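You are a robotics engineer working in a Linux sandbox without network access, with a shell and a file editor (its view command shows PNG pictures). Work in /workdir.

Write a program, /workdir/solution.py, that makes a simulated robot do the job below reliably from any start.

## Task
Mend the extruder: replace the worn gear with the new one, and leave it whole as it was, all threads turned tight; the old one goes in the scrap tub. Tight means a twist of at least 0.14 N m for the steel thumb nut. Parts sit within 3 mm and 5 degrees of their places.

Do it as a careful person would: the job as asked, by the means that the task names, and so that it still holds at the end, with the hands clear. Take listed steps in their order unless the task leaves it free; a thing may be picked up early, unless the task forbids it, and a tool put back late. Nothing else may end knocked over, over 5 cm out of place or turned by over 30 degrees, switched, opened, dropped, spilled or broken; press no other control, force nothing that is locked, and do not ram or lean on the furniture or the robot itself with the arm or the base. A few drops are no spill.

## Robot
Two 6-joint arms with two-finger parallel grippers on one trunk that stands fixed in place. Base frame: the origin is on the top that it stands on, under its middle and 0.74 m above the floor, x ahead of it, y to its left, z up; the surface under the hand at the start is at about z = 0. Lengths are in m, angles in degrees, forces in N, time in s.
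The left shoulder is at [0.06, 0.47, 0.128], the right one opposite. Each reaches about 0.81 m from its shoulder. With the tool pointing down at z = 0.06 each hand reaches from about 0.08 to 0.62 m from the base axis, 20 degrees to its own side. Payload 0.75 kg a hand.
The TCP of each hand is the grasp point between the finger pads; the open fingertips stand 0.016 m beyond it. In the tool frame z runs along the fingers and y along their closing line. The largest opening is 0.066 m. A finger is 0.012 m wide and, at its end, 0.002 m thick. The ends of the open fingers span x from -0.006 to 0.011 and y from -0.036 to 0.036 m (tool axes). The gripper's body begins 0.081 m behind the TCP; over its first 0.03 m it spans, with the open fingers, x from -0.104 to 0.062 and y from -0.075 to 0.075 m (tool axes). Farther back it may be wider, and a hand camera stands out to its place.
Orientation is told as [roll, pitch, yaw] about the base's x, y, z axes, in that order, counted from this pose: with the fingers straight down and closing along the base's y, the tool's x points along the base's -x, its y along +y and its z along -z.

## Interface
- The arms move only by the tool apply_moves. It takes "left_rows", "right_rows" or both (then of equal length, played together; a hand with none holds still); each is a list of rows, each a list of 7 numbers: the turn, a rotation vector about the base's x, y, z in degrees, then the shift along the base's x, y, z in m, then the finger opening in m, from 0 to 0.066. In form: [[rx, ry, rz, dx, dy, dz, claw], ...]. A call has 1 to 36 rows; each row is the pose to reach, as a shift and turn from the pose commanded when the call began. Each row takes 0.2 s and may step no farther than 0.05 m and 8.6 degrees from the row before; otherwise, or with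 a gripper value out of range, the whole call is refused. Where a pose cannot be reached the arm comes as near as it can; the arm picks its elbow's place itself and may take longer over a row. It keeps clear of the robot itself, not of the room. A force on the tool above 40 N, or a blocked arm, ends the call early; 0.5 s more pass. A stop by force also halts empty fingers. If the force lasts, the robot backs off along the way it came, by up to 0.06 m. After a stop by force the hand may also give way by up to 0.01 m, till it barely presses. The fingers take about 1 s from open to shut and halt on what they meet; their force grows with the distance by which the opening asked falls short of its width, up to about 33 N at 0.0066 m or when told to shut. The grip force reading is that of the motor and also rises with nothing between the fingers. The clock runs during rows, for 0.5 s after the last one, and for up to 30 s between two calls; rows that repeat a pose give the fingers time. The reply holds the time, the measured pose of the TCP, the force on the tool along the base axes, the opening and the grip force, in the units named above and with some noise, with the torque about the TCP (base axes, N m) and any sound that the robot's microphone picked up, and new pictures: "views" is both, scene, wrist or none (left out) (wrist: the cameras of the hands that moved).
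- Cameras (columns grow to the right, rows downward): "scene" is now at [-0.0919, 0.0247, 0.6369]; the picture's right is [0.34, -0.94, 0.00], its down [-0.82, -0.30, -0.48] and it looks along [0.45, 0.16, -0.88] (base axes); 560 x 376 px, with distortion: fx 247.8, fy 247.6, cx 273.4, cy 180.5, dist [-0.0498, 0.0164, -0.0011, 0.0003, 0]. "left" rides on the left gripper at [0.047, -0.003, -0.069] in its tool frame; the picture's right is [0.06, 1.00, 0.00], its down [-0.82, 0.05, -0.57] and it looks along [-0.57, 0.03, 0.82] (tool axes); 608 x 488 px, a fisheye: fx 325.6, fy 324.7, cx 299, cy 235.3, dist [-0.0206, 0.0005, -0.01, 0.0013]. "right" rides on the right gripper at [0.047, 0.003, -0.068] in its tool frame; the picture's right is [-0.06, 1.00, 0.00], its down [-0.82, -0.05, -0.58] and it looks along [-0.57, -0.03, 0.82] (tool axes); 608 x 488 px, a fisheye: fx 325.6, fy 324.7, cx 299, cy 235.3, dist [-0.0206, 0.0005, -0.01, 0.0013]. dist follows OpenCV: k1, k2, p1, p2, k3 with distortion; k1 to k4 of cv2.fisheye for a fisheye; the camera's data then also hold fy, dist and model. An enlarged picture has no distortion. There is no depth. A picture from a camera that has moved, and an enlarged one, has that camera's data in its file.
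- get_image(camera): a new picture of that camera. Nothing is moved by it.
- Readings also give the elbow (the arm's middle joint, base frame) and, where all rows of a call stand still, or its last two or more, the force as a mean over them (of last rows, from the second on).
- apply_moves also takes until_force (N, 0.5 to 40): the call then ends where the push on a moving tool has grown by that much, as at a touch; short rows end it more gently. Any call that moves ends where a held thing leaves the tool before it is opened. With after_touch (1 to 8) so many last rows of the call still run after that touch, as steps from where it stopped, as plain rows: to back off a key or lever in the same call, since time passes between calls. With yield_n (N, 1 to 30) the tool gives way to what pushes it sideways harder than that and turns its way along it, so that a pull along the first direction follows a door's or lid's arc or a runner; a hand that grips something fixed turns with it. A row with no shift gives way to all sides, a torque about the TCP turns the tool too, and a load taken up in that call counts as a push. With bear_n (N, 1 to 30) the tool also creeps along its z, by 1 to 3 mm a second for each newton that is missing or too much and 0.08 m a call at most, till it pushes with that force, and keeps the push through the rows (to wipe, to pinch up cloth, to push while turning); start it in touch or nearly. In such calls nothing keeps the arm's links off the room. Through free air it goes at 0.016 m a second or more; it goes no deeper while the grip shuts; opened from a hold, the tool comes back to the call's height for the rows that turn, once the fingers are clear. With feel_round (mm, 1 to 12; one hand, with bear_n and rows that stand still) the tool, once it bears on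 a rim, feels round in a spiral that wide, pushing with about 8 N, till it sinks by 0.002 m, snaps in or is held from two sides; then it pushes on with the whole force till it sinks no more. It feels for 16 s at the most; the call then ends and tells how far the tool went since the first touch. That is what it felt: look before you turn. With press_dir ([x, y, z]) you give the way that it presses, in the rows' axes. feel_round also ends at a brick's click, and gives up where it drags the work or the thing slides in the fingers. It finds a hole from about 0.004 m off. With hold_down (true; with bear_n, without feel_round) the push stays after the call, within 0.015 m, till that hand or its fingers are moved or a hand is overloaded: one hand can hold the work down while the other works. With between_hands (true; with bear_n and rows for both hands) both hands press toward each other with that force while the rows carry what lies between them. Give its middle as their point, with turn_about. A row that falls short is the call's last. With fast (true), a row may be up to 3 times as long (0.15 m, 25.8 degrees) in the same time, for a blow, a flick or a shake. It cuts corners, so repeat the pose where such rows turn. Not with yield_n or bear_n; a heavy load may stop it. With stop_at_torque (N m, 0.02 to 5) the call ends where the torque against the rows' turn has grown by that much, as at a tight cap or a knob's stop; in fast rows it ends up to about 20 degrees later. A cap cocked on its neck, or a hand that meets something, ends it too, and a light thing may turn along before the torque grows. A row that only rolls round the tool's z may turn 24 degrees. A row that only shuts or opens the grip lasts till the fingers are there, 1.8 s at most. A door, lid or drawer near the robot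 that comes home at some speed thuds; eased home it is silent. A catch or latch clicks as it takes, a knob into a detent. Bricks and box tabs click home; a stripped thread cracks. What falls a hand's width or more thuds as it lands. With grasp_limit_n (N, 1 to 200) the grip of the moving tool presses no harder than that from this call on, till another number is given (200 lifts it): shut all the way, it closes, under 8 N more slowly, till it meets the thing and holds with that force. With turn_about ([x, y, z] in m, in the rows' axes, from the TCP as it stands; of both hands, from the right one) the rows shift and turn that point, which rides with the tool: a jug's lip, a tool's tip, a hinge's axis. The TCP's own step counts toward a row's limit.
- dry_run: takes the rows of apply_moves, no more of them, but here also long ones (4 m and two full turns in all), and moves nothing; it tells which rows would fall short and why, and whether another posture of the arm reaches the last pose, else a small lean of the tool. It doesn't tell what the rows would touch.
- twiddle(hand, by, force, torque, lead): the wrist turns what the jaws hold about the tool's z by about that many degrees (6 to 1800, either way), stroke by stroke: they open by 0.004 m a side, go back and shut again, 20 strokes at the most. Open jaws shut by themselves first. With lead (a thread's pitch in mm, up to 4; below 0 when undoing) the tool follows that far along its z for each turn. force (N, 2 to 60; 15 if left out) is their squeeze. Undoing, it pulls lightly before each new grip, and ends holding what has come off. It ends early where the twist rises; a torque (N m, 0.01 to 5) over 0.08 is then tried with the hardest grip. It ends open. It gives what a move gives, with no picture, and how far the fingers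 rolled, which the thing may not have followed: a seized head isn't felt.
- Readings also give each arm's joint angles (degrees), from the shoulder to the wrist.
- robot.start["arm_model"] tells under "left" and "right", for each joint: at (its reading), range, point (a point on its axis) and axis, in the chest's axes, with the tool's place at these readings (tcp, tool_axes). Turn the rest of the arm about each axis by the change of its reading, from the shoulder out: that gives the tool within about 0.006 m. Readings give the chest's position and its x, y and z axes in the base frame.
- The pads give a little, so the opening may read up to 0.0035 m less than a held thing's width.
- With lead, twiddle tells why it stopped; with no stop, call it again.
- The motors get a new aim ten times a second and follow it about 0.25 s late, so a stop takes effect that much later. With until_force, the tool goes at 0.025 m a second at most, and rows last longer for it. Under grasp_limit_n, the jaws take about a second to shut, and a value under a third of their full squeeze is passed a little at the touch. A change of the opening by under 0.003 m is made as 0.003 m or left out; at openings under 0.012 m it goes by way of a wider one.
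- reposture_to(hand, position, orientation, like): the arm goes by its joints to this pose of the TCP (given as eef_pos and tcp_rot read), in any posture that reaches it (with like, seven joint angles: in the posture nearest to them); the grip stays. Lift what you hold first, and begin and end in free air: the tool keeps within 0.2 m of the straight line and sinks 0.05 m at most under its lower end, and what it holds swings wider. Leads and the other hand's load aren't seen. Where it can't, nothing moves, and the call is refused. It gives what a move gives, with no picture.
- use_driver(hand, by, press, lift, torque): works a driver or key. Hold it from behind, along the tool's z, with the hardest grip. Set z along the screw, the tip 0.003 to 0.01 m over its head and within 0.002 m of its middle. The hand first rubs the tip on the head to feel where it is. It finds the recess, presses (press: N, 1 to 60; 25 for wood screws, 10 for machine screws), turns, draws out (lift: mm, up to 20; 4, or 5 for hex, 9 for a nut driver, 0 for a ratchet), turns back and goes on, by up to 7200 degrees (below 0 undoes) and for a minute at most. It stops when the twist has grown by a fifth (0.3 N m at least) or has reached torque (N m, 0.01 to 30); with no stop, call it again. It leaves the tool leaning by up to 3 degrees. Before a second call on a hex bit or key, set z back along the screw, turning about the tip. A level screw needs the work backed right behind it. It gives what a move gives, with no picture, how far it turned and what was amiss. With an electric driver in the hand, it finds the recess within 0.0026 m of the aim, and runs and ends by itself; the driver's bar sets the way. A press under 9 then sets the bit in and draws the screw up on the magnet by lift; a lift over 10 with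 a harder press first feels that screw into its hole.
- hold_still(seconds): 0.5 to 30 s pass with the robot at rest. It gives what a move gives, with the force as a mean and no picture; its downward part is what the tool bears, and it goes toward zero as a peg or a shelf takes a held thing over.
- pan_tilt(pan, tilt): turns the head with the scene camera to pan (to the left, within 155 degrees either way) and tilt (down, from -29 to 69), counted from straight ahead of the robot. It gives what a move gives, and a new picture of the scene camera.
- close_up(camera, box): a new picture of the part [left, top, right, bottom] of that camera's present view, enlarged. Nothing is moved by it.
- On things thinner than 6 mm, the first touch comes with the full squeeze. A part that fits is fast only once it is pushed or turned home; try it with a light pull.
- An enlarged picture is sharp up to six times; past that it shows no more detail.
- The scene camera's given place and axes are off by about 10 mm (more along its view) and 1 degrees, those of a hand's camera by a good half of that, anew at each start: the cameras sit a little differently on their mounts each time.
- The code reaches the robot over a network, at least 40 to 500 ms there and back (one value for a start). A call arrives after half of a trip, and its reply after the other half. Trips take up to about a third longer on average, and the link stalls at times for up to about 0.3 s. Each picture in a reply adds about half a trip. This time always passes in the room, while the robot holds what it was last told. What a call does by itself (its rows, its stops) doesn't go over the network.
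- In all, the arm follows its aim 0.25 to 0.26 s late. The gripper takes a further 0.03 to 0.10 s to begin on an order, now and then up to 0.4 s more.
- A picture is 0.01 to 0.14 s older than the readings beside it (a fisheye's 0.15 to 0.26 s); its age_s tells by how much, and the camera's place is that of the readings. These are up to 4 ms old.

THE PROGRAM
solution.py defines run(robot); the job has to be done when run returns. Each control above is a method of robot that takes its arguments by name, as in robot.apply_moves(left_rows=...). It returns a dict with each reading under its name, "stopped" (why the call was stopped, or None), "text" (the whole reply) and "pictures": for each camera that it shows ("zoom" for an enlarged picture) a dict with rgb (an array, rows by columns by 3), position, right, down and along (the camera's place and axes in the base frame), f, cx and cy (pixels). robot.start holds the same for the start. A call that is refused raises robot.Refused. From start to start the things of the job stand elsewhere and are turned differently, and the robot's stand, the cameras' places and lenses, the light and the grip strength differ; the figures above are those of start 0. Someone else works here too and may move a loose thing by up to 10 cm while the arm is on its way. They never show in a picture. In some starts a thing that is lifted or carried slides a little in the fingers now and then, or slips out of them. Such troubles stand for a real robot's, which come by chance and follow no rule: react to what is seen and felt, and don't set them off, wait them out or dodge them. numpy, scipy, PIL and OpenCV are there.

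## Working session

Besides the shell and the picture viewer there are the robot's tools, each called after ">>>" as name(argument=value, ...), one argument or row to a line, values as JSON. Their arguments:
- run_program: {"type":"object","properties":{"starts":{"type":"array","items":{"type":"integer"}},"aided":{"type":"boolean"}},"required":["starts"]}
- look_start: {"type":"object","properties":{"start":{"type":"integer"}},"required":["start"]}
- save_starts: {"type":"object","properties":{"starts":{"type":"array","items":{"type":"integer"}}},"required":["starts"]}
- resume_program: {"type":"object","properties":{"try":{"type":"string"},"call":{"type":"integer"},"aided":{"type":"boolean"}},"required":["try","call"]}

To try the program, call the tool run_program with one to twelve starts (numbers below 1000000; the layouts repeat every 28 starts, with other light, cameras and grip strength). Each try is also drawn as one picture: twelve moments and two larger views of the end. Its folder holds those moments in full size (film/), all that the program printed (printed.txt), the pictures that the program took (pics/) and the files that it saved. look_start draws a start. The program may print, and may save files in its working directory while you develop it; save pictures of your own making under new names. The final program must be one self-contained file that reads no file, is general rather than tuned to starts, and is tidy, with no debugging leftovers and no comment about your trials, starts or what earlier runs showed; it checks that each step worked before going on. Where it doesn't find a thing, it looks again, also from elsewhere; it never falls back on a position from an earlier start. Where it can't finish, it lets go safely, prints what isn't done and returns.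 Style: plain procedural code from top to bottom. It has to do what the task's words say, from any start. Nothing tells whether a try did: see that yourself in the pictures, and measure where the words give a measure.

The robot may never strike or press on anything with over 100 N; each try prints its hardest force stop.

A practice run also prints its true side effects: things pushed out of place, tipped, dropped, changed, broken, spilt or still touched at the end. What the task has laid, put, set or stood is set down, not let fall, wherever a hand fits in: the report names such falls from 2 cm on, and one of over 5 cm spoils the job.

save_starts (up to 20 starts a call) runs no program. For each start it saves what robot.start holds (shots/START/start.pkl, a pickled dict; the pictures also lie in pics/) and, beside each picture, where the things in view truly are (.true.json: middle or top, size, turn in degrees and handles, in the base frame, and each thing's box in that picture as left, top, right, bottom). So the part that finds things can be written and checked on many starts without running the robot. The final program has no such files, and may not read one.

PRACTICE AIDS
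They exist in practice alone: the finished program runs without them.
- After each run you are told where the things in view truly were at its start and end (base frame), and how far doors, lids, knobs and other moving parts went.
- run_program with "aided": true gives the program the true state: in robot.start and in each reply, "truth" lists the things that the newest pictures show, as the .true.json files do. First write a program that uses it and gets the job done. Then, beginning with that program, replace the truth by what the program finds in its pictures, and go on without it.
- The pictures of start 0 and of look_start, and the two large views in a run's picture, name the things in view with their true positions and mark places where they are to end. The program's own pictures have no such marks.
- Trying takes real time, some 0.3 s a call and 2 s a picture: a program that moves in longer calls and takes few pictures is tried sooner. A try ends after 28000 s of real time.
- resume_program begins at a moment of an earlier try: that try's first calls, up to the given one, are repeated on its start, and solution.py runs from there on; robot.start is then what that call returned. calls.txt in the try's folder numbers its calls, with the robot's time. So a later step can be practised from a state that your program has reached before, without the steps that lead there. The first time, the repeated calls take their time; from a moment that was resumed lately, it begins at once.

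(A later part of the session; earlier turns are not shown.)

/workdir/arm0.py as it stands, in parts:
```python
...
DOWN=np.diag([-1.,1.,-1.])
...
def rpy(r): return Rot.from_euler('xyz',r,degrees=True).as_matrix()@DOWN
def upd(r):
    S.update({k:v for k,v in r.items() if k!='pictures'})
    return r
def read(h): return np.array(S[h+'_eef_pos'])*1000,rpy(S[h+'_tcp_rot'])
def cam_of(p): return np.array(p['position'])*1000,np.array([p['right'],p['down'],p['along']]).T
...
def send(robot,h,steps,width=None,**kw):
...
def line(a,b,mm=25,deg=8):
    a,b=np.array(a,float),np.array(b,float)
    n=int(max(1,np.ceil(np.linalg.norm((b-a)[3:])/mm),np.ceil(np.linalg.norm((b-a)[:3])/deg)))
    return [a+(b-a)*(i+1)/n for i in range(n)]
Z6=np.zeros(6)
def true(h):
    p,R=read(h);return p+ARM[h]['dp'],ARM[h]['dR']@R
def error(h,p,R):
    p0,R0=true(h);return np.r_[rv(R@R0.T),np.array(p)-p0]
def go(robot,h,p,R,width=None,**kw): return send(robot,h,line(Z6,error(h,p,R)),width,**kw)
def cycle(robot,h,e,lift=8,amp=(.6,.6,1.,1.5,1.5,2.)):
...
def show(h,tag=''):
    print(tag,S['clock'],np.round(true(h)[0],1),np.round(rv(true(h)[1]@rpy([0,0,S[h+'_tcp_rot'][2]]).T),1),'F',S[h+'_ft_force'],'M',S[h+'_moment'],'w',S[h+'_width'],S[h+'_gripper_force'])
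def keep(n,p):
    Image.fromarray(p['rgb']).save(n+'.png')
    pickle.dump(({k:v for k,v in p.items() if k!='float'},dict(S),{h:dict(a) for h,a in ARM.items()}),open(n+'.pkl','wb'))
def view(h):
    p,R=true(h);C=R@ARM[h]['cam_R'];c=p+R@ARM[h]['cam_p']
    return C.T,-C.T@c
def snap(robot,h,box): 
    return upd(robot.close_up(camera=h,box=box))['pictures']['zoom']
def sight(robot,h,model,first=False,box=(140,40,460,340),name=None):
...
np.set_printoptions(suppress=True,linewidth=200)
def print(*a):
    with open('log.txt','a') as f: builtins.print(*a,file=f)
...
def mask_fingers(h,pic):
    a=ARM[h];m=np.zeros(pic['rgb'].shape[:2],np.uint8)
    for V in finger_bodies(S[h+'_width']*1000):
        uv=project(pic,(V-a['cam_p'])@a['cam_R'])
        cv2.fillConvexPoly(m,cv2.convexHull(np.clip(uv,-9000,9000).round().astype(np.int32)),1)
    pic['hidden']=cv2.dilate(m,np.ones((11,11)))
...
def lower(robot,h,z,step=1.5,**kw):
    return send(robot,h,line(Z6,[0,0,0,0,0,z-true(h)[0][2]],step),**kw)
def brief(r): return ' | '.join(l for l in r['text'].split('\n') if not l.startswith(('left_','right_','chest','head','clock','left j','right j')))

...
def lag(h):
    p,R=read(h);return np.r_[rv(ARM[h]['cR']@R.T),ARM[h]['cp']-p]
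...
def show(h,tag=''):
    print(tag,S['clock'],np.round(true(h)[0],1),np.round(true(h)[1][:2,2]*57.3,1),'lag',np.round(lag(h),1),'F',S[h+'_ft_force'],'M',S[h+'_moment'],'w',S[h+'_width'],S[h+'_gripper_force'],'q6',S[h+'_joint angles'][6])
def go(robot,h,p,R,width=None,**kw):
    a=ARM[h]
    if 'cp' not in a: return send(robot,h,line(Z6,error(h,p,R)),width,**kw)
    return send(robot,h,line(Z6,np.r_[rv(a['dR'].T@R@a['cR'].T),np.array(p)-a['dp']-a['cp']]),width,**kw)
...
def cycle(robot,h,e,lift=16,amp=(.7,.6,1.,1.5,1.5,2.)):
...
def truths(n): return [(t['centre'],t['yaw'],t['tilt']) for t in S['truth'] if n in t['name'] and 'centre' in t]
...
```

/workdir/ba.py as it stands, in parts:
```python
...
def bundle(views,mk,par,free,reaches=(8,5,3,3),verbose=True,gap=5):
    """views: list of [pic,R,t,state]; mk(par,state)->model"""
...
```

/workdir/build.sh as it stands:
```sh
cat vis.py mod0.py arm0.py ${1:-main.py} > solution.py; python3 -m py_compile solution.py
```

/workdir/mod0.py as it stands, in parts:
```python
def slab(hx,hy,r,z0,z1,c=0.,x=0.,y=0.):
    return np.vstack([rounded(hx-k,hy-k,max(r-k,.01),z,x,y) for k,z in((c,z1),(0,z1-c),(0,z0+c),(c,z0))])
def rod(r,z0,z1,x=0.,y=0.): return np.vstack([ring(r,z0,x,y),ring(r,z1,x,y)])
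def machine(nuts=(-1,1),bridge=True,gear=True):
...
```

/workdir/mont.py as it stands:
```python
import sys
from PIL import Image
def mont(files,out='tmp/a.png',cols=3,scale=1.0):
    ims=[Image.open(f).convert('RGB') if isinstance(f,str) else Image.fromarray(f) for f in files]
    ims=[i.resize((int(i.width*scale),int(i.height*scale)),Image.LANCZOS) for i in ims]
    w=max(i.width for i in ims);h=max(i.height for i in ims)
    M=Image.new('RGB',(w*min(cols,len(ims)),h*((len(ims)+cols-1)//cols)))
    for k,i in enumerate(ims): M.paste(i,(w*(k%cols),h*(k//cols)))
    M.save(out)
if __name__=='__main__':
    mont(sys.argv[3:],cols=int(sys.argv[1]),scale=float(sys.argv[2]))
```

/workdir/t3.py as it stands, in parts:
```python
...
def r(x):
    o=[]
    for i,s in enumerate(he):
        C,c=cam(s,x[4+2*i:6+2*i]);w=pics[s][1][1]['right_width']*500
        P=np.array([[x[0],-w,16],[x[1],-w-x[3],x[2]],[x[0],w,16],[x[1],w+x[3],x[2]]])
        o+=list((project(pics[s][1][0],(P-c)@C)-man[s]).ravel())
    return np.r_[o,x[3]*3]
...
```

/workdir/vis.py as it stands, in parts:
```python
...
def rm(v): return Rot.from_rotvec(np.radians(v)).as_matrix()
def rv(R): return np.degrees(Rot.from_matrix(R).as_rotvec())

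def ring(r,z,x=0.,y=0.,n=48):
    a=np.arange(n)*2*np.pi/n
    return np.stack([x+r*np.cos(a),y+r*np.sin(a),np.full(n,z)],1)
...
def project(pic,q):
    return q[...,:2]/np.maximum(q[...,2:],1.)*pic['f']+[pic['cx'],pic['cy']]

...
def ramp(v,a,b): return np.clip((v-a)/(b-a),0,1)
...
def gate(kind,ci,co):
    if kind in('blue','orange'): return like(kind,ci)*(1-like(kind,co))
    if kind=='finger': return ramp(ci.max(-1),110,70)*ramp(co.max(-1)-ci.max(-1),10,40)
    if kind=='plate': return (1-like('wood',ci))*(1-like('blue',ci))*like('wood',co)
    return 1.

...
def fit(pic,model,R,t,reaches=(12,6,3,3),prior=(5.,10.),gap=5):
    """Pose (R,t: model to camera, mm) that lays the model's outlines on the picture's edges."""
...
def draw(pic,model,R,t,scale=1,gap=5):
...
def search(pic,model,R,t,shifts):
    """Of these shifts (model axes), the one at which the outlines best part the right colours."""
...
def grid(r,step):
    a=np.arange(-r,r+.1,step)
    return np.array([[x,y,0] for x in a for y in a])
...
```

View /workdir/tmp/a.png

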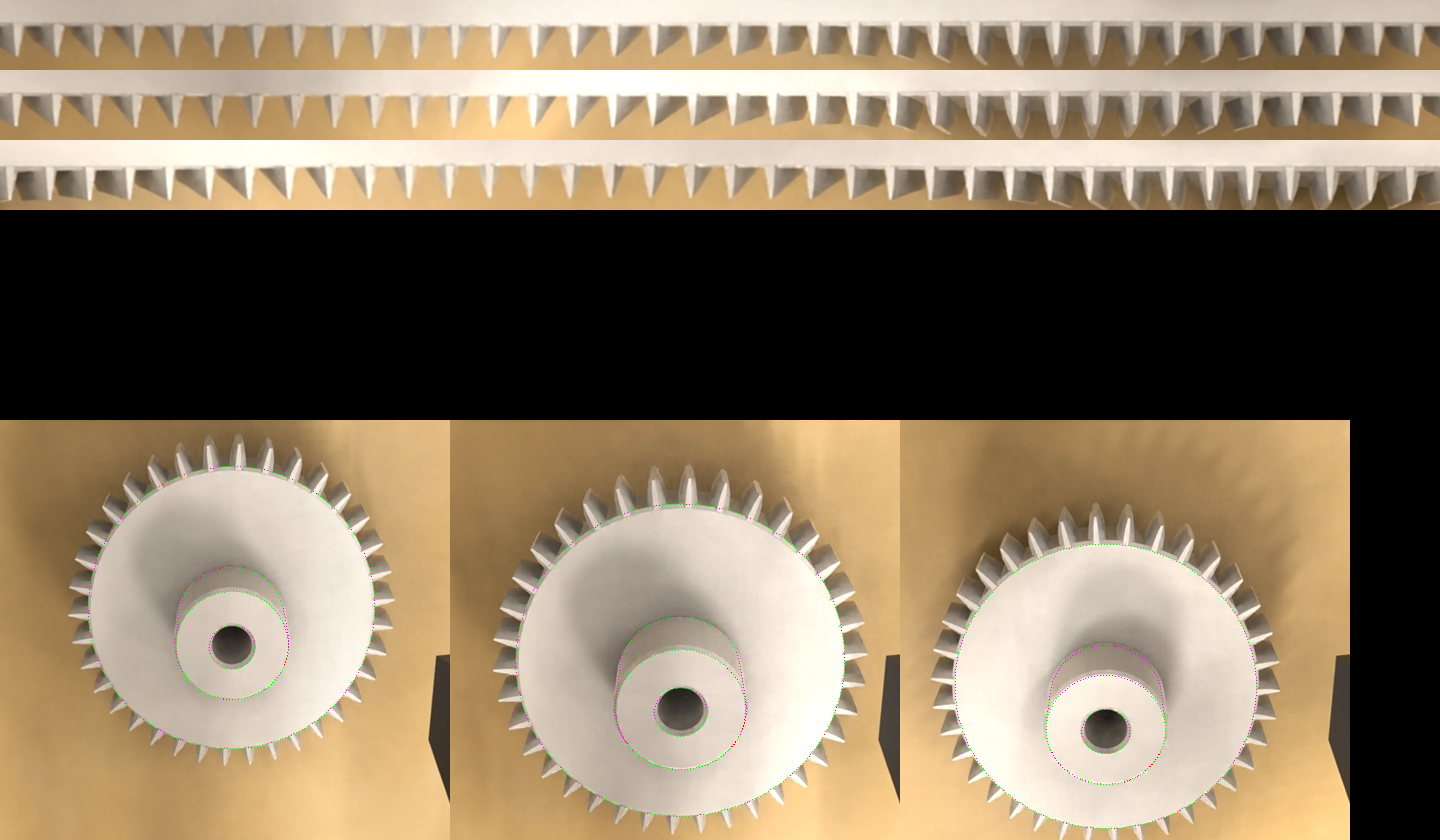

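```bash
cd /workdir && cat > t6.py <<'E'
import pickle
from ba import *
from mont import mont
exec(open('mod0.py').read())
pic,S,A=pickle.load(open('runs/012_start7/gear.pkl','rb'));R,t=pic['pose']
z,_,_=pickle.load(open('runs/012_start7/gearz.pkl','rb'))
def ortho(pic,R,t,c,zz,half=26,s=.1):
    a=np.arange(-half,half,s);X,Y=np.meshgrid(a,a)
    P=np.stack([c[0]+X,c[1]+Y,np.full(X.shape,zz)],-1);uv=project(pic,P@R.T+t).astype('f4')
    im=cv2.remap(pic['rgb'],uv[...,0],uv[...,1],cv2.INTER_CUBIC);im=np.clip(im*1.3,0,255).astype('u1');n=len(a)//2
    for r in(3,8,20.5,23.5): cv2.circle(im,(n,n),int(r/s),(0,255,0),1)
    return im
ims=[ortho(z,R,t,(0,-7.66),zz) for zz in(76,66,64)]
p2,_,_=pickle.load(open('runs/012_start7/v0.pkl','rb'))
ims+=[ortho(z,R,t,(0,20),zz,13,.05) for zz in(66,72)]+[ortho(p2,*p2['pose'],(0,20),66,13,.05)]
mont(ims,cols=3)
E
python3 t6.py
```

```text
(no output)
```

View /workdir/tmp/a.png

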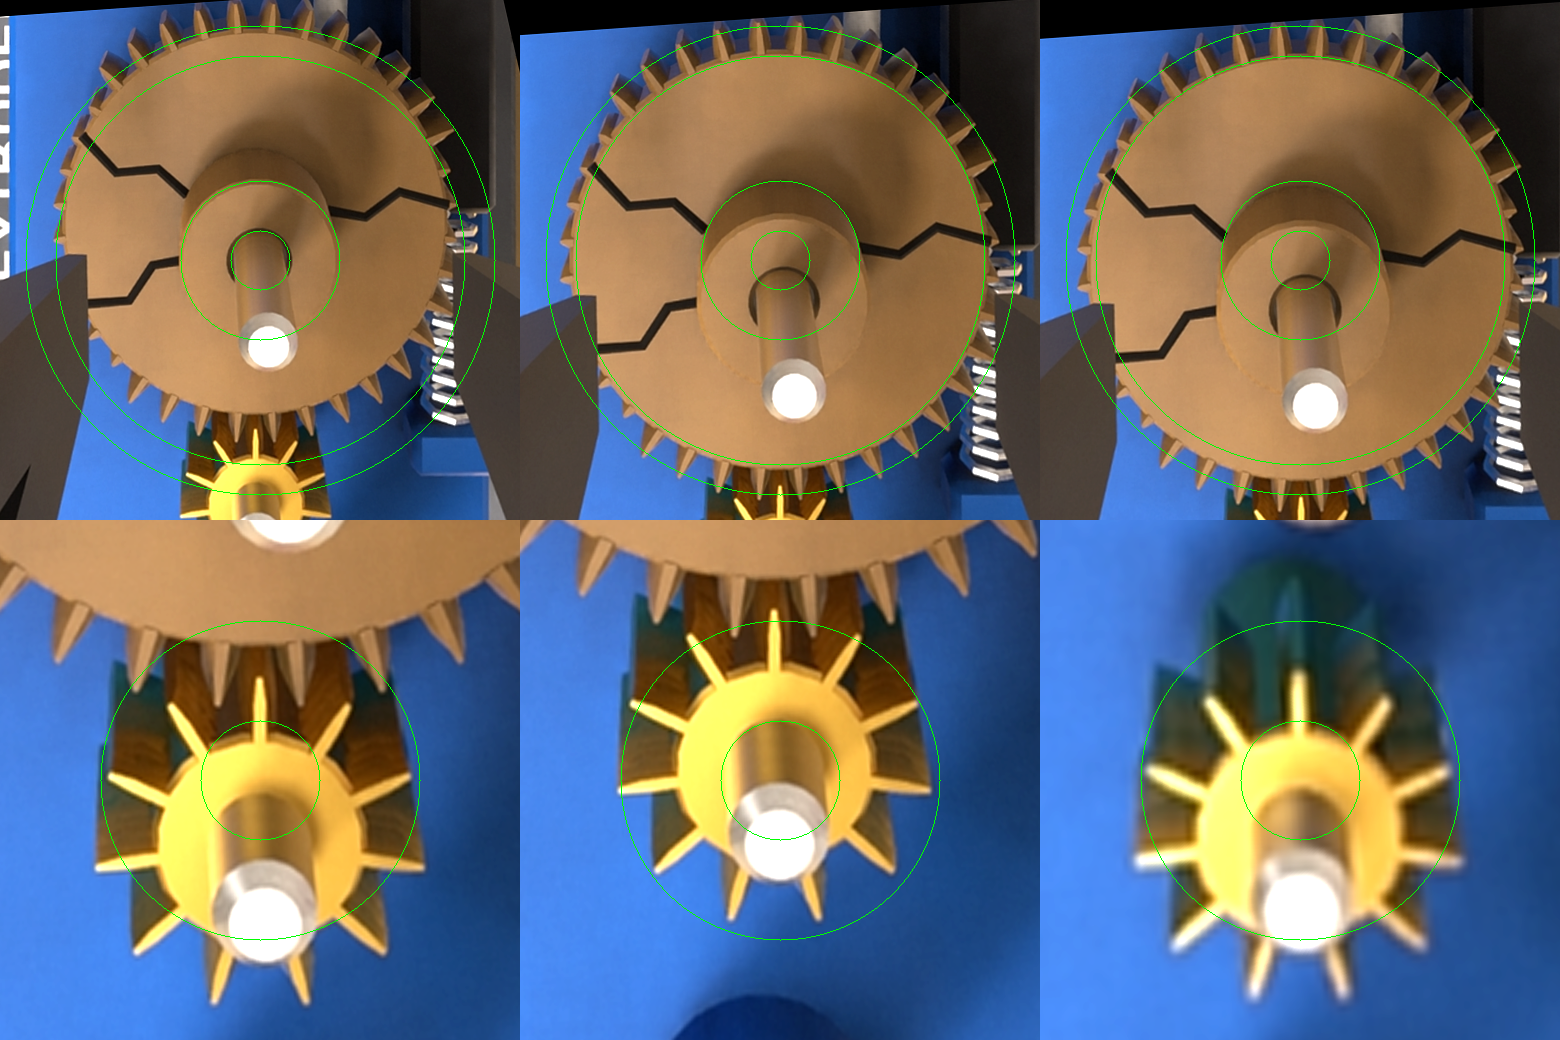

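```bash
cd /workdir
cat > t5.py <<'E'
import pickle
from ba import *
from mont import mont
exec(open('mod0.py').read())
par=dict(hr=3.05,ur=7.5,dr=20.4,dz=18,hs=8.)
def mk(p,st):
    return [('any',ring(p['hr'],28),False),('any',ring(p['ur'],28),True),(None,rod(p['hs'],18,27.5),True),('any',ring(p['dr'],p['dz']),True)]
views=[]
for k in range(3):
    pic,S,A=pickle.load(open(f'runs/012_start7/n{k}.pkl','rb'))
    a=A['right'];p=np.array(S['right_eef_pos'])*1000+a['dp'];Rr=a['dR']@Rot.from_euler('xyz',S['right_tcp_rot'],degrees=True).as_matrix()@np.diag([-1.,1,-1])
    C=Rr@a['cam_R'];c=p+Rr@a['cam_p'];R=C.T;t=R@(np.array([-68,-276,0])-c)
    best=None
    for d in grid(6,2):
        r=fit(pic,mk(par,None),R,t+R@d,(10,6,3),prior=(1,10))
        if best is None or r[2]>best[2]: best=r
    print(best[2:],np.round(c+C@best[1],2),rv(C@best[0]).round(2))
    views.append([pic,best[0],best[1],None])
bundle(views,mk,par,['hr','ur'],(5,4,3,3,2,2),gap=3)
ims=[draw(p,mk(par,s),R,t,2,3)[100:800,250:950] for p,R,t,s in views[1:]]
mont(ims,cols=2)
E
python3 t5.py
```

```text
(228, np.float64(0.8290909090909091), 0.49373810582284944) [ -69.62 -278.91    3.55] [-0.57 -0.31 -0.  ]
(246, np.float64(0.7935483870967742), 0.5120752718999667) [ -69.61 -278.95    2.94] [-0.42 -0.47  0.14]
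(246, np.float64(0.8541666666666666), 0.5864136759718741) [ -68.62 -278.71    3.12] [-0.15 -0.63  0.07]
good 0.8 rms 0.385
hr=3.18(0.01)  ur=7.39(0.01)
```

View /workdir/tmp/a.png

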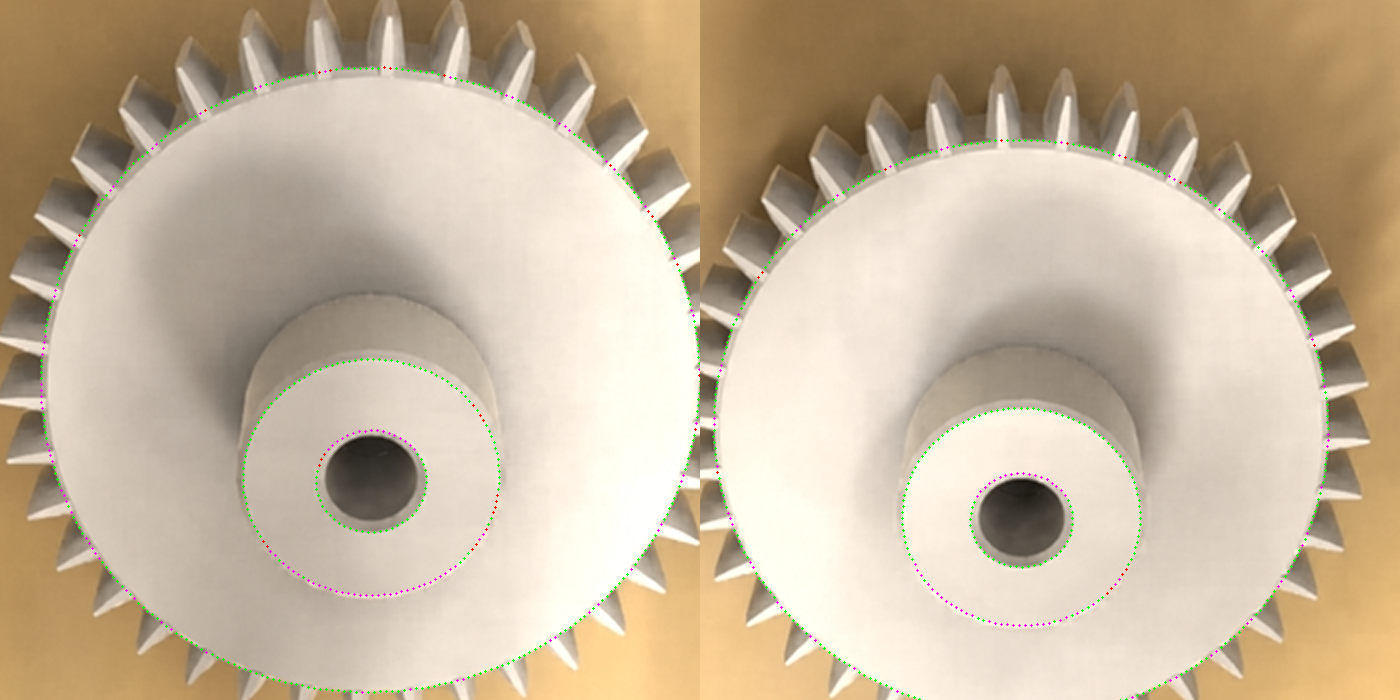

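```bash
cd /workdir && python3 - <<'E'
s=open('vis.py').read()
s=s.replace("    if kind=='plate':","    if kind=='hole': return ramp(co.mean(-1)/(ci.mean(-1)+5),1.15,1.6)\n    if kind=='bright': return ramp(ci.mean(-1)/(co.mean(-1)+5),1.15,1.6)\n    if kind=='plate':")
open('vis.py','w').write(s)
s=open('t5.py').read()
s=s.replace("par=dict(hr=3.05,ur=7.5,dr=20.4,dz=18,hs=8.)","par=dict(hr=2.7,ur=8.,dr=20.5,dz=17.5,hs=8.)")
s=s.replace("[('any',ring(p['hr'],28),False),('any',ring(p['ur'],28),True),(None,rod(p['hs'],18,27.5),True),","[('hole',ring(p['hr'],27.5),False),('any',rod(p['ur'],p['dz']+.5,27.5),True),")
s=s.replace("['hr','ur']","['hr','ur','dz']")
open('t5.py','w').write(s)
E
python3 t5.py
cat >> mod0.py <<'E'
GEAR=[('hole',ring(2.7,27.5),False),('any',rod(8,18,27.5),True),('any',ring(20.5,17.5),True)]
BEAR=[('bright',ring(4.44,8),False),('hole',ring(6.31,8),False)]
NUT=[('any',ring(3.3,12.1),False),('any',ring(8.67,12.1),True)]
BRIDGE=[('hole',ring(2.93,10,0,y),False) for y in(-54,-7.66,54)]+[('orange',slab(12,64,0,0,10),True)]
def pins():
    return [('any',ring(1.5,107,0,54*s),False) for s in(-1,1)]
E
cat >> arm0.py <<'E'
def part_look(robot,h,model,Rp,p,half=30,r=6,name=None):
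    """pose of a part that stands near p"""
    a=ARM[h];R,t=view(h)
    pic=snap(robot,h,[140,40,460,340] if half>40 else [200,90,400,290]);mask_fingers(h,pic);best=None
    for d in grid(r,2):
        f=fit(pic,model,R@Rp,t+R@(np.array(p)+d),(10,6,3),prior=(.5 if half<=40 else 3,4))
        if best is None or f[2]>best[2]: best=f
    Rq,pq=R.T@best[0],R.T@(best[1]-t)
    print('part',np.round(best[2:],2),np.round(pq,2),np.round(rv(Rq),2))
    pic['part']=best[:2]
    if name: keep(name,pic)
    return Rq,pq
def in_hand(h,pic,model,Rh,ph,prior=(2,2)):
    """pose of a held part in the tool frame"""
    a=ARM[h];R=a['cam_R'].T;t=-R@a['cam_p'];best=None
    for d in([0,0,0],[1.5,0,0],[-1.5,0,0],[0,0,1.5],[0,0,-1.5]):
        f=fit(pic,model,R@Rh,t+R@(ph+d),(8,5,3,3),prior=prior,gap=3)
        if best is None or f[2]>best[2]: best=f
    pic['part']=best[:2]
    Rq,pq=R.T@best[0],R.T@(best[1]-t)
    print('held',np.round(best[2:],2),np.round(pq,2),np.round(rv(Rq@Rh.T),2))
    return Rq,pq
def pick(robot,h,model,p,zg,yaw=90,Rp=np.eye(3),w=28,name='p',half=30):
    Y=rpy([0,0,yaw]);p=np.array(p,float);q=true(h)[0]
    go(robot,h,[*q[:2],max(q[2],90)],Y,w);go(robot,h,[*p[:2],max(q[2],90)],Y);go(robot,h,[*p[:2],zg+25],Y)
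    for i in range(3):
        Rp,q=part_look(robot,h,model,Rp,p,half,6 if i==0 else 0,name+'look')
        ARM[h]['dp'][2]-=q[2];p=q*[1,1,0]
        if half>40: Y=rm([0,0,rv(Rp)[2]])@rpy([0,0,90])
        e=error(h,p+[0,0,zg+20],Y);print('pick',e.round(2))
        if i and np.linalg.norm(e[3:5])<1: break
        cycle(robot,h,e)
    lower(robot,h,zg,2);show(h,'low')
    send(robot,h,[Z6]*2,0);show(h,'grip')
    pt,Rt=true(h);Rh,ph=Rt.T@Rp,Rt.T@(p-pt);print('expect',ph.round(2))
    send(robot,h,line(Z6,[0,0,0,0,0,50],8))
    pic=snap(robot,h,[140,40,460,340] if half>40 else [200,90,400,290]);mask_fingers(h,pic)
    Rh,ph=in_hand(h,pic,model,Rh,ph);keep(name+'held',pic)
    return Rh,ph
def cover(h,pic,bodies,Rh,ph):
    a=ARM[h]
    for V in bodies:
        uv=project(pic,(V@Rh.T+ph-a['cam_p'])@a['cam_R'])
        poly=cv2.convexHull(np.clip(uv,-9000,9000).round().astype(np.int32))
        cv2.fillConvexPoly(pic['hidden'],poly,1);cv2.polylines(pic['hidden'],[poly],True,1,9)
def sight_held(robot,h,M,model,bodies,Rh,ph,first=False,name=None):
    pic=snap(robot,h,[140,40,460,340]);mask_fingers(h,pic)
    Rh,ph=in_hand(h,pic,model,Rh,ph)
    cover(h,pic,bodies,Rh,ph)
    R,t=view(h)
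    if first: t=search(pic,M,R,t,grid(12,2));R,t,*q=fit(pic,M,R,t,(20,14,10))
    R,t,*q=fit(pic,M,R,t)
    C,c=R.T,-R.T@t
    Rt=C@ARM[h]['cam_R'].T;pt=c-Rt@ARM[h]['cam_p'];p,Rr=read(h)
    ARM[h]['dp']=pt-p;ARM[h]['dR']=Rt@Rr.T
    pic['pose']=(R,t);pic['q']=q
    print('sight',np.round(q,2),'foot',(pt+Rt@ph).round(2),'tilt',((Rt@Rh)[:2,2]*57.3).round(2))
    if name: keep(name,pic)
    return Rh,ph
def insert(robot,h,M,model,bodies,Rh,ph,target,zseat,name,what,yaw=90,tol=.4):
    Y=rpy([0,0,yaw]);target=np.array(target,float);q=true(h)[0]
    go(robot,h,[*q[:2],175],Y);go(robot,h,[*target[:2],175],Y)
    go(robot,h,target+[0,0,12]-Y@ph,Y)
    for i in range(8):
        Rh,ph=sight_held(robot,h,M,model,bodies,Rh,ph,i==0,name+'over')
        if what=='bridge': Y=Rh.T
        pt,Rt=true(h);foot=pt+Rt@ph
        e=error(h,target+[0,0,3]-Y@ph,Y)
        if i and np.linalg.norm((foot-target)[:2])<tol and foot[2]-target[2]<5 and (what!='bridge' or abs(e[2])<.3): break
        cycle(robot,h,e,lift=12)
    for i in range(30):
        z0=true(h)[0][2];st=2 if i<4 else 4
        send(robot,h,line(Z6,[0,0,0,0,0,-st],1.));pt,Rt=true(h);show(h,'ins');print((pt+Rt@ph).round(2),truths(what),brief(S)[:100] if 'sound' in brief(S) else '')
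        if lag(h)[5]<-6: break
    sight_held(robot,h,M,model,bodies,Rh,ph,False,name+'in')
    return Rh,ph
E
cat > main.py <<'E'
def run(robot):
    upd(robot.start);ARM.update(pickle.load(open('/workdir/runs/012_start7/arm.pkl','rb')));h='right'
    Y=rpy([0,0,90])
    Rh,ph=pick(robot,h,GEAR,[-69,-278,0],36.5,name='g')
    M=machine((),False,False)
    insert(robot,h,M,GEAR,[rod(24,10,18),rod(8,0,28)],Rh,ph,[0,-7.7,93.2],48,'g','new gear')
    send(robot,h,[Z6],28);send(robot,h,line(Z6,[0,0,0,0,0,45],8));M=machine((),False)
    sight(robot,h,M,name='gdone');keep('gdonez',snap(robot,h,[220,100,380,260]));print(truths('new gear'))
    go(robot,h,[0,-8,150],Y)
    Rh,ph=pick(robot,h,BEAR,[-59,-210,0],17.5,name='b')
    insert(robot,h,M,BEAR,[rod(8,0,8)],Rh,ph,[0,-7.7,93.2],76,'b','bearing')
    send(robot,h,[Z6],28);send(robot,h,line(Z6,[0,0,0,0,0,45],8))
    sight(robot,h,M,name='bdone');print(truths('bearing'))
    go(robot,h,[0,-8,150],Y)
    pickle.dump(ARM,open('arm.pkl','wb'))
E
sh build.sh
```

```text
(221, np.float64(0.7836879432624113), 0.687304298533209) [ -69.81 -277.86    2.32] [1.23 0.07 0.15]
(240, np.float64(0.7476635514018691), 0.6490334636688108) [ -69.82 -278.06    2.06] [0.92 0.03 0.2 ]
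(241, np.float64(0.8033333333333333), 0.6118214899618195) [ -69.05 -278.16    2.56] [0.71 0.04 0.22]
good 0.84 rms 0.422
hr=2.67(0.01)  ur=7.83(0.01)  dz=17.76(0.04)
```

>>> resume_program(
  try="012_start7",
  call=274,
  aided=true,
)

```text
start 7: the program ran to its end; ended at 641 s after 79 calls; force stops 0; side effects: none; picture: runs/013_start7/film.png
truly, at the start (base frame, m): new gear middle [0.027, -0.296, 0.014], turned 119.0 degrees; gear bridge middle [0.095, -0.02, 0.09], turned -90.0 degrees; steel thumb nut middle [0.095, 0.034, 0.101], turned -90.0 degrees; steel thumb nut middle [0.095, -0.074, 0.101], turned -90.0 degrees; worn gear middle [0.095, -0.028, 0.062], turned -90.0 degrees; scrap tub top [0.095, 0.25, 0.004], turned -90.0 degrees
truly, at the end (base frame, m): new gear middle [0.095, -0.027, 0.062], turned 120.0 degrees; gear bearing middle [0.095, -0.028, 0.08], turned -90.0 degrees; gear bridge middle [-0.034, -0.186, 0.005], turned -90.0 degrees; steel thumb nut middle [0.036, -0.189, 0.006], turned 166.0 degrees; steel thumb nut middle [0.036, -0.15, 0.006], turned 171.0 degrees; worn gear middle [0.153, -0.149, 0.014], turned -90.0 degrees; scrap tub top [0.095, 0.25, 0.004], turned -90.0 degrees; leaflet middle [0.267, -0.027, 0.142], turned -91.0 degrees; gear holder middle [0.105, -0.21, 0.009], turned -90.0 degrees; scrap tub middle [0.095, 0.25, 0.015], turned -90.0 degrees
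```

```bash
cd /workdir && R=runs/013_start7; cut -c1-200 $R/log.txt; python3 mont.py 4 0.6 $R/gheld.png $R/gover.png $R/gin.png $R/gdonez.png $R/blook.png $R/bheld.png $R/bover.png $R/bin.png
```

```text
part [201.     0.79   0.46] [ -70.33 -275.89    1.3 ] [ 1.37 -0.06 -0.02]
pick [ 8.21  0.26  0.13 -2.05  2.4  -4.69]
part [209.     0.77   0.46] [ -69.99 -276.26    0.55] [ 1.49 -0.26 -0.07]
pick [ 0.22  0.36 -0.16  0.7  -0.08  1.26]
low 522.2 [ -71.3 -276.1   36.3] [ 0.5 -0.2] lag [ 8.4  0.7 -0.   0.2  0.5 -0.1] F [-0.6, 1.0, 4.7] M [-0.2, -0.07, 0.0] w 0.0276 0.1 q6 9.8
grip 523.9 [ -70.9 -276.1   36.1] [ 0.1 -0.2] lag [ 8.4  0.4 -0.2 -0.2  0.5  0.1] F [-0.8, 0.3, 6.4] M [-0.15, -0.16, 0.09] w 0.0147 32.9 q6 8.9
expect [ 0.02 -0.91 36.1 ]
held [248.     0.64   0.45] [ 2.75 -0.03 34.71] [-0.16  0.79 -0.38]
held [142.     0.71   0.5 ] [ 2.76 -0.1  34.75] [ 0.13 -0.12  0.47]
sight [184.     0.92   0.22] foot [ -0.78 -12.15 106.08] tilt [-0.69  7.79]
held [148.     0.74   0.59] [ 2.75 -0.09 34.76] [-0.1   0.02  0.25]
sight [172.     0.82   0.21] foot [ 7.77 -9.27 92.55] tilt [-1.28 -0.65]
held [150.     0.75   0.59] [ 2.76 -0.12 34.79] [0.09 0.04 0.75]
sight [114.     0.92   0.15] foot [-4.31 -7.66 96.52] tilt [-0.51 -1.52]
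held [146.     0.72   0.54] [ 2.77 -0.13 34.76] [-0.   -0.02  0.74]
sight [148.     0.92   0.46] foot [  0.05  -7.82 100.24] tilt [-0.74 -2.65]
held [146.     0.72   0.56] [ 2.75 -0.1  34.76] [-0.08 -0.05  0.44]
sight [158.     0.92   0.4 ] foot [-0.47 -8.23 96.58] tilt [-0.64 -1.48]
held [145.     0.72   0.57] [ 2.84 -0.1  34.71] [-0.02  0.19  0.38]
sight [155.     0.93   0.39] foot [ 0.94 -7.28 97.42] tilt [-0.73 -1.25]
held [142.     0.71   0.53] [ 3.67 -0.16 34.68] [0.21 1.95 0.22]
sight [149.     0.93   0.45] foot [ 0.88 -7.55 97.34] tilt [-0.96  0.73]
held [143.     0.72   0.54] [ 3.79 -0.16 34.62] [-0.    0.27 -0.24]
sight [159.     0.87   0.27] foot [-0.59 -8.66 92.88] tilt [-0.8   2.67]
ins 562.8 [  2.   -1.9 130.9] [0.2 0.6] lag [ 8.5  0.7  0.3 -4.9 -0.9  0.2] F [1.1, 9.2, 11.2] M [-0.38, -0.09, 0.05] w 0.0147 32.6 q6 -6.1
[ 2.28 -5.39 96.32] [([0.098, -0.024, 0.107], 120.0, 4)] 
ins 564.1 [  1.9  -1.9 130.9] [0.3 0.8] lag [ 8.3  0.8  0.3 -4.8 -0.9 -1.8] F [1.0, 5.6, 10.7] M [-0.41, -0.1, 0.05] w 0.0147 32.9 q6 -6.1
[ 2.24 -5.27 96.31] [([0.098, -0.024, 0.107], 120.0, 4)] 
ins 565.4 [  1.7  -0.9 130.6] [0.3 1.2] lag [ 7.8  0.8  0.4 -4.6 -1.9 -3.5] F [1.4, 8.5, 14.3] M [-0.39, -0.06, 0.02] w 0.0147 33.3 q6 -5.9
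[ 2.04 -3.97 95.98] [([0.098, -0.023, 0.107], 120.0, 5)] 
ins 566.7 [  1.6  -0.4 130.5] [0.3 1.5] lag [ 7.5  0.8  0.4 -4.5 -2.4 -5.4] F [1.1, 8.5, 15.3] M [-0.36, -0.07, 0.04] w 0.0147 33.4 q6 -5.9
[ 1.94 -3.29 95.87] [([0.098, -0.023, 0.107], 120.0, 6)] 
ins 568.4 [  1.6   1.3 129.7] [0.4 2.1] lag [ 6.9  0.8  0.4 -4.5 -4.1 -8.6] F [1.4, 7.9, 18.1] M [-0.36, -0.09, 0.06] w 0.0147 33.3 q6 -5.9
[ 1.95 -1.22 95.04] [([0.097, -0.022, 0.106], 121.0, 10)] 
held [145.     0.73   0.63] [ 6.15 -0.15 33.09] [ 0.02  5.2  -0.7 ]
sight [131.     0.88   0.43] foot [ 1.98 -6.28 97.36] tilt [-1.13  2.69]
[([0.095, -0.027, 0.062], 120.0, 0)]
part [98.    1.    0.12] [ -60.09 -207.63    1.74] [-0.09  0.06 -0.01]
pick [ 8.33  0.39  0.05 -2.81  2.18 -4.76]
part [104.     1.     0.16] [ -60.04 -208.1     1.5 ] [-0.12  0.02 -0.  ]
pick [ 0.13  0.28 -0.42  1.13 -0.38  2.34]
part [102.     1.     0.16] [ -59.67 -208.03    0.42] [-0.1   0.13  0.  ]
pick [ 0.13 -0.11 -0.22 -0.1  -0.62  0.96]
low 592.3 [ -59.6 -208.    17.2] [ 0.  -0.1] lag [ 8.6  0.5 -0.4 -1.1 -0.2  0.1] F [0.1, 0.5, 5.1] M [-0.24, -0.1, 0.07] w 0.0276 0.0 q6 3.2
grip 593.8 [ -60.2 -208.7   16.1] [-0.2  0. ] lag [ 8.5  0.3 -0.2 -0.5  0.5  1.2] F [-0.1, 3.6, 6.1] M [-0.29, -0.11, 0.09] w 0.0145 32.5 q6 3.2
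expect [-0.71 -0.61 16.12]
held [186.    1.    0.2] [ 1.28 -0.07 16.75] [ 0.01 -0.35  0.09]
held [91.    1.    0.06] [ 1.1  -0.1  17.11] [-0.15 -0.24  0.  ]
sight [236.     0.92   0.35] foot [ -0.02 -10.54 107.26] tilt [-1.13  7.11]
held [91.    1.    0.04] [ 1.16  0.05 16.99] [-0.32  0.18  0.06]
sight [181.     0.81   0.34] foot [ 3.49 -7.93 94.76] tilt [-1.24 -0.5 ]
held [90.    1.    0.04] [ 1.13 -0.02 17.03] [ 0.02 -0.02  0.05]
sight [161.     0.9    0.23] foot [-1.51 -8.45 93.65] tilt [-0.62 -0.89]
held [91.    1.    0.04] [ 1.13 -0.06 17.03] [0.   0.02 0.07]
sight [153.     0.89   0.23] foot [-0.51 -7.4  95.97] tilt [-0.6  -0.98]
held [90.    1.    0.04] [ 1.16 -0.   16.98] [-0.05  0.06  0.04]
sight [160.     0.88   0.24] foot [ 0.1  -7.42 97.55] tilt [-0.96 -0.79]
ins 619.4 [ -0.   -6.4 113.3] [0.4 0. ] lag [ 9.   0.8 -0.3 -1.3  0.5  2.9] F [1.2, 2.6, 4.2] M [-0.28, -0.06, 0.06] w 0.0145 33.3 q6 -6.3
[ 0.1  -7.52 96.35] [([0.096, -0.027, 0.099], -90.0, 1)] 
ins 620.7 [ -0.4  -6.6 111.4] [0.4 0.1] lag [ 8.9  0.8 -0.3 -0.9  0.7  2.8] F [0.0, 2.0, 3.7] M [-0.26, -0.06, 0.05] w 0.0145 32.7 q6 -6.3
[-0.3  -7.69 94.45] [([0.096, -0.027, 0.097], -90.0, 1)] 
ins 621.9 [ -1.1  -6.7 110.7] [0.2 0.1] lag [ 8.9  0.6 -0.2 -0.2  0.8  1.5] F [0.4, 2.7, 9.2] M [-0.29, 0.03, 0.0] w 0.0145 33.6 q6 -6.3
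[-1.06 -7.79 93.75] [([0.095, -0.027, 0.096], -90.0, 0)] 
ins 623.2 [ -1.   -6.8 110.4] [0.1 0.1] lag [ 8.9  0.4 -0.1 -0.3  0.9 -0.2] F [0.0, 4.2, 11.9] M [-0.37, 0.12, -0.08] w 0.0145 33.6 q6 -6.3
[-0.99 -7.89 93.45] [([0.095, -0.027, 0.096], -90.0, 1)] 
ins 624.9 [ -0.8  -7.3 104.4] [ 0.1 -0.1] lag [ 9.1  0.4 -0.1 -0.5  1.4  1.8] F [-0.4, -2.0, 5.4] M [-0.27, 0.02, -0.01] w 0.0145 32.8 q6 -6.3
[-0.79 -8.45 87.45] [([0.095, -0.027, 0.09], -90.0, 5)] 
ins 626.6 [-0.6 -7.5 99.7] [ 0.1 -0.1] lag [ 9.1  0.4 -0.1 -0.7  1.6  2.5] F [-0.1, -0.2, 4.6] M [-0.24, -0.02, -0.01] w 0.0145 32.8 q6 -6.3
[-0.59 -8.65 82.75] [([0.095, -0.028, 0.085], -90.0, 5)] 
ins 628.4 [-0.6 -7.6 96.4] [ 0.1 -0.1] lag [ 9.1  0.4 -0.1 -0.7  1.7  1.8] F [1.1, -1.0, 4.9] M [-0.25, 0.03, 0.01] w 0.0145 33.3 q6 -6.3
[-0.59 -8.75 79.45] [([0.095, -0.028, 0.082], -90.0, 5)] 
ins 630.0 [-0.8 -7.5 94.7] [0.1 0. ] lag [ 9.   0.4 -0.1 -0.5  1.6 -0.5] F [0.6, 0.0, 10.4] M [-0.28, 0.02, 0.01] w 0.0145 33.0 q6 -6.4
[-0.79 -8.62 77.75] [([0.095, -0.028, 0.08], -90.0, 4)] 
ins 631.7 [-0.5 -7.  94.2] [0.1 0.3] lag [ 8.7  0.4 -0.2 -0.8  1.1 -4. ] F [0.9, -0.9, 16.9] M [-0.43, -0.01, 0.02] w 0.0145 33.6 q6 -6.5
[-0.49 -8.03 77.25] [([0.095, -0.027, 0.08], -90.0, 0)] 
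ins 633.4 [-0.6 -6.7 93. ] [0.2 0.7] lag [ 8.3  0.5 -0.3 -0.7  0.8 -6.8] F [0.1, -0.6, 18.7] M [-0.4, -0.01, 0.02] w 0.0145 33.2 q6 -6.5
[-0.56 -7.61 76.04] [([0.095, -0.027, 0.08], -90.0, 0)] 
held [77.    0.84  0.17] [ 1.67 -0.01 15.4 ] [ 0.11 -0.23 -0.03]
sight [134.     0.84   0.18] foot [-0.61 -8.16 77.49] tilt [-0.79 -1.87]
[([0.095, -0.028, 0.08], -90.0, 0)]
```

View /workdir/tmp/a.png

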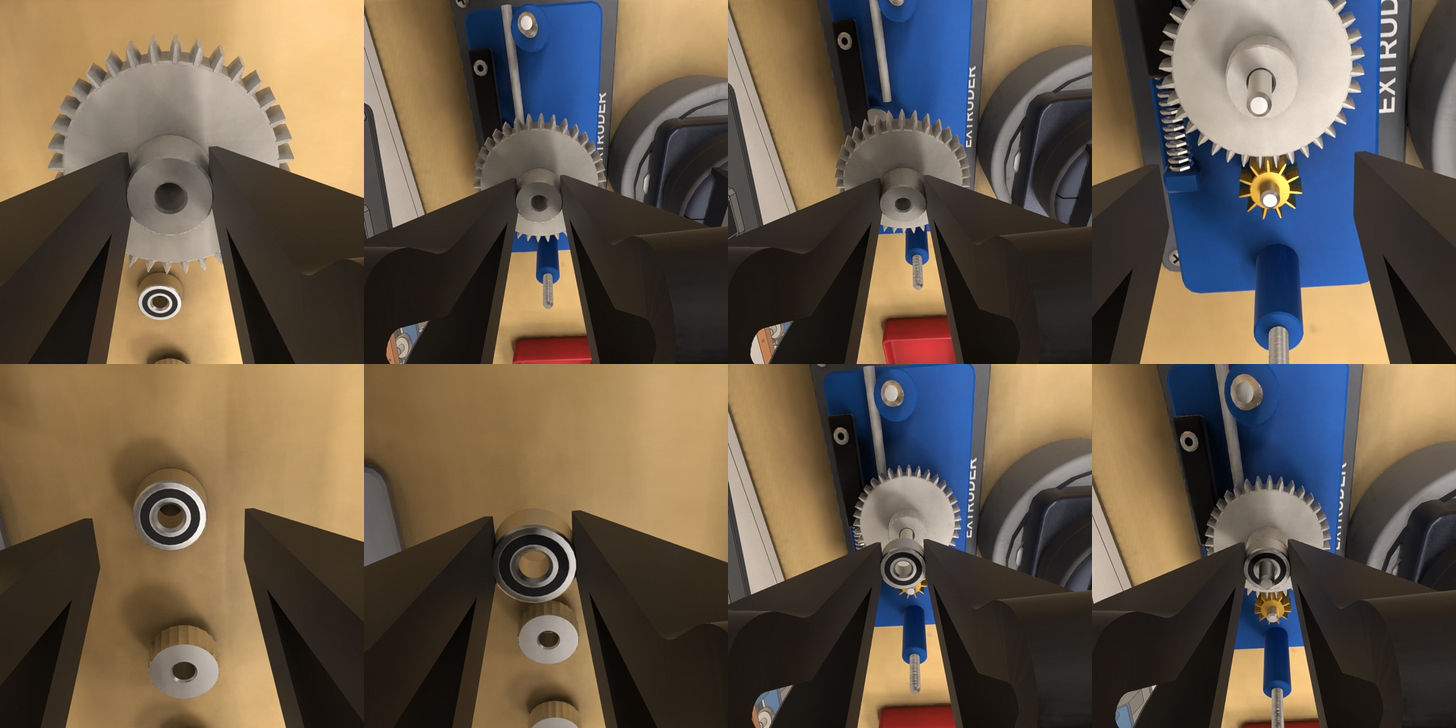

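```bash
cd /workdir && ls runs/013_start7/pics | head -70 | tr '\n' ' '; cat runs/013_start7/pics/$(ls runs/013_start7/pics | grep json | grep -v true| tail -1); sed -n '275,300p' runs/013_start7/calls.txt | tr '\n' ';'; df -h . | tail -1; du -sh runs; grep -n "def show" -A2 arm0.py | head -3; python3 - <<'E'
import pickle
p,S,A=pickle.load(open('/workdir/runs/012_start7/n3.pkl','rb'));print(S['text'])
E
```

```text
328_zoom.json 328_zoom.png 330_zoom.json 330_zoom.png 334_zoom.json 334_zoom.png 338_zoom.json 338_zoom.png 340_zoom.json 340_zoom.png 343_zoom.json 343_zoom.png 345_zoom.json 345_zoom.png 347_zoom.json 347_zoom.png 349_zoom.json 349_zoom.png 351_zoom.json 351_zoom.png 353_zoom.json 353_zoom.png 360_zoom.json 360_zoom.png 364_zoom.json 364_zoom.png 365_zoom.json 365_zoom.png 370_zoom.json 370_zoom.png 372_zoom.json 372_zoom.png 374_zoom.json 374_zoom.png 378_zoom.json 378_zoom.png 383_zoom.json 383_zoom.png 385_zoom.json 385_zoom.png 387_zoom.json 387_zoom.png 389_zoom.json 389_zoom.png 391_zoom.json 391_zoom.png 403_zoom.json 403_zoom.png 406_zoom.json 406_zoom.png {"position": [0.0924, -0.0724, 0.1822], "right": [-0.9992, 0.0383, 0.0144], "down": [0.0398, 0.827, 0.5607], "along": [0.0095, 0.5608, -0.8278], "f": 477.7, "cx": 301.3, "cy": 401.9, "age_s": 0.239}275 511.8 s apply_moves;276 512.8 s apply_moves;277 514.1 s apply_moves;278 514.5 s close_up;279 518.6 s apply_moves;280 518.9 s close_up;281 522.2 s apply_moves;282 523.9 s apply_moves;283 526.1 s apply_moves;284 526.5 s close_up;285 528.6 s apply_moves;286 531.9 s apply_moves;287 533.2 s apply_moves;288 533.6 s close_up;289 537.0 s apply_moves;290 537.3 s close_up;291 540.5 s apply_moves;292 540.9 s close_up;293 544.0 s apply_moves;294 544.3 s close_up;295 547.5 s apply_moves;296 547.9 s close_up;297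 551.0 s apply_moves;298 551.4 s close_up;299 554.6 s apply_moves;300 554.9 s close_up;/dev/vda        252G  1.9G   80G   3% /
409M	runs
55:def show(h,tag=''):
56-    print(tag,S['clock'],np.round(true(h)[0],1),np.round(rv(true(h)[1]@rpy([0,0,S[h+'_tcp_rot'][2]]).T),1),'F',S[h+'_ft_force'],'M',S[h+'_moment'],'w',S[h+'_width'],S[h+'_gripper_force'])
57-def keep(n,p):
2.71 times; it has an f, cx and cy of its own
```

```bash
cd /workdir && cat > t7.py <<'E'
import pickle,json
from mont import mont
exec(open('vis.py').read()+open('mod0.py').read()+open('arm0.py').read().replace("def print(*a):","def print_(*a):"))
A=pickle.load(open('runs/013_start7/arm.pkl','rb'));ARM.update(A);h='right';a=ARM[h]
st=pickle.load(open('shots/7/start.pkl','rb'));upd(st);p,R=read(h);c,C=cam_of(st['pictures'][h]);nR=R.T@C;npos=R.T@(c-p)
def load(n):
    pic=json.load(open(f'runs/013_start7/pics/{n}_zoom.json'));pic['rgb']=np.array(Image.open(f'runs/013_start7/pics/{n}_zoom.png').convert('RGB'))
    c,C=cam_of(pic);R=C@nR.T;p=c-R@npos
    S['right_eef_pos']=p/1000;S['right_tcp_rot']=Rot.from_matrix(R@DOWN).as_euler('xyz',degrees=True);S['right_width']=.0146
    return pic
def mach2():
    m=[]
    for s in(-1,1):
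        m+=[('any',np.vstack([ring(1.5,107,0,54*s),ring(2.53,105.5,0,54*s),ring(2.53,86,0,54*s)]),True)]
    m+=[('blue',rod(6.4,48,85,0,54*s),True) for s in(-1,1)]
    return m+machine((),False,False)[-3:]
_,_,A0=pickle.load(open('runs/013_start7/gover.pkl','rb'))
ims=[]
for n in (338,340,343,345,347,349,351,353):
    pic=load(n);mask_fingers(h,pic);ARM[h]['dp']=A0[h]['dp'];ARM[h]['dR']=A0[h]['dR']
    cover(h,pic,[rod(24,10,18),rod(8,0,28)],rpy([0,0,90]).T,np.array([2.8,0,34.7]))
    out=[]
    for M in(machine((),False,False),mach2()):
        R,t=view(h);t=search(pic,M,R,t,grid(12,2));R,t,*q=fit(pic,M,R,t,(20,14,10));R,t,*q=fit(pic,M,R,t)
        C,c=R.T,-R.T@t;Rt=C@a['cam_R'].T;pt=c-Rt@a['cam_p'];p,Rr=read(h)
        out+=[np.round(q,2),(pt-p).round(2),rv(Rt@Rr.T).round(2)]
    print(n,p.round(1),*out);ims.append(draw(pic,M,R,t,2,4)[:1000,300:1000])
mont(ims[1:4],cols=3,scale=.7)
E
python3 t7.py
```

```text
338 [ 93.1 -22.5 138.9] [184.     0.92   0.22] [-94.15  18.53   0.77] [-0.81 -0.93 -1.66] [258.     0.84   0.25] [-93.94  18.32   0.86] [-0.72 -0.87 -1.76]
340 [101.7 -24.5 126.7] [168.     0.81   0.21] [-94.56  18.35   0.38] [-0.69 -0.67 -1.69] [234.     0.74   0.25] [-94.24  18.23   0.47] [-0.62 -0.51 -1.69]
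343 [ 90.  -23.3 130.8] [114.     0.92   0.15] [-94.48  18.32   0.32] [-0.7  -0.58 -1.7 ] [211.     0.79   0.21] [-94.29  18.1    0.4 ] [-0.58 -0.47 -1.69]
345 [ 94.1 -22.5 133.5] [147.     0.92   0.45] [-94.28  16.45   1.46] [ 0.51 -0.6  -1.94] [205.     0.79   0.34] [-94.23  18.01   0.44] [-0.58 -0.5  -1.69]
347 [ 93.6 -22.3 129.9] [157.     0.92   0.39] [-94.25  16.69   1.36] [ 0.4  -0.64 -1.94] [231.     0.82   0.33] [-94.2   18.05   0.49] [-0.58 -0.53 -1.7 ]
349 [ 95.  -21.  130.5] [155.     0.93   0.39] [-94.3   16.47   1.51] [ 0.53 -0.66 -1.94] [219.     0.81   0.27] [-94.25  18.02   0.51] [-0.57 -0.55 -1.69]
351 [ 94.6 -20.4 130.5] [150.     0.93   0.45] [-94.02  16.36   1.42] [ 0.5  -0.65 -1.98] [215.     0.81   0.29] [-94.    17.87   0.28] [-0.59 -0.54 -1.73]
353 [ 93.7 -22.3 126.8] [159.     0.87   0.28] [-94.45  18.34   0.5 ] [-0.7  -0.65 -1.69] [252.     0.82   0.27] [-94.24  18.21   0.61] [-0.62 -0.55 -1.69]
```

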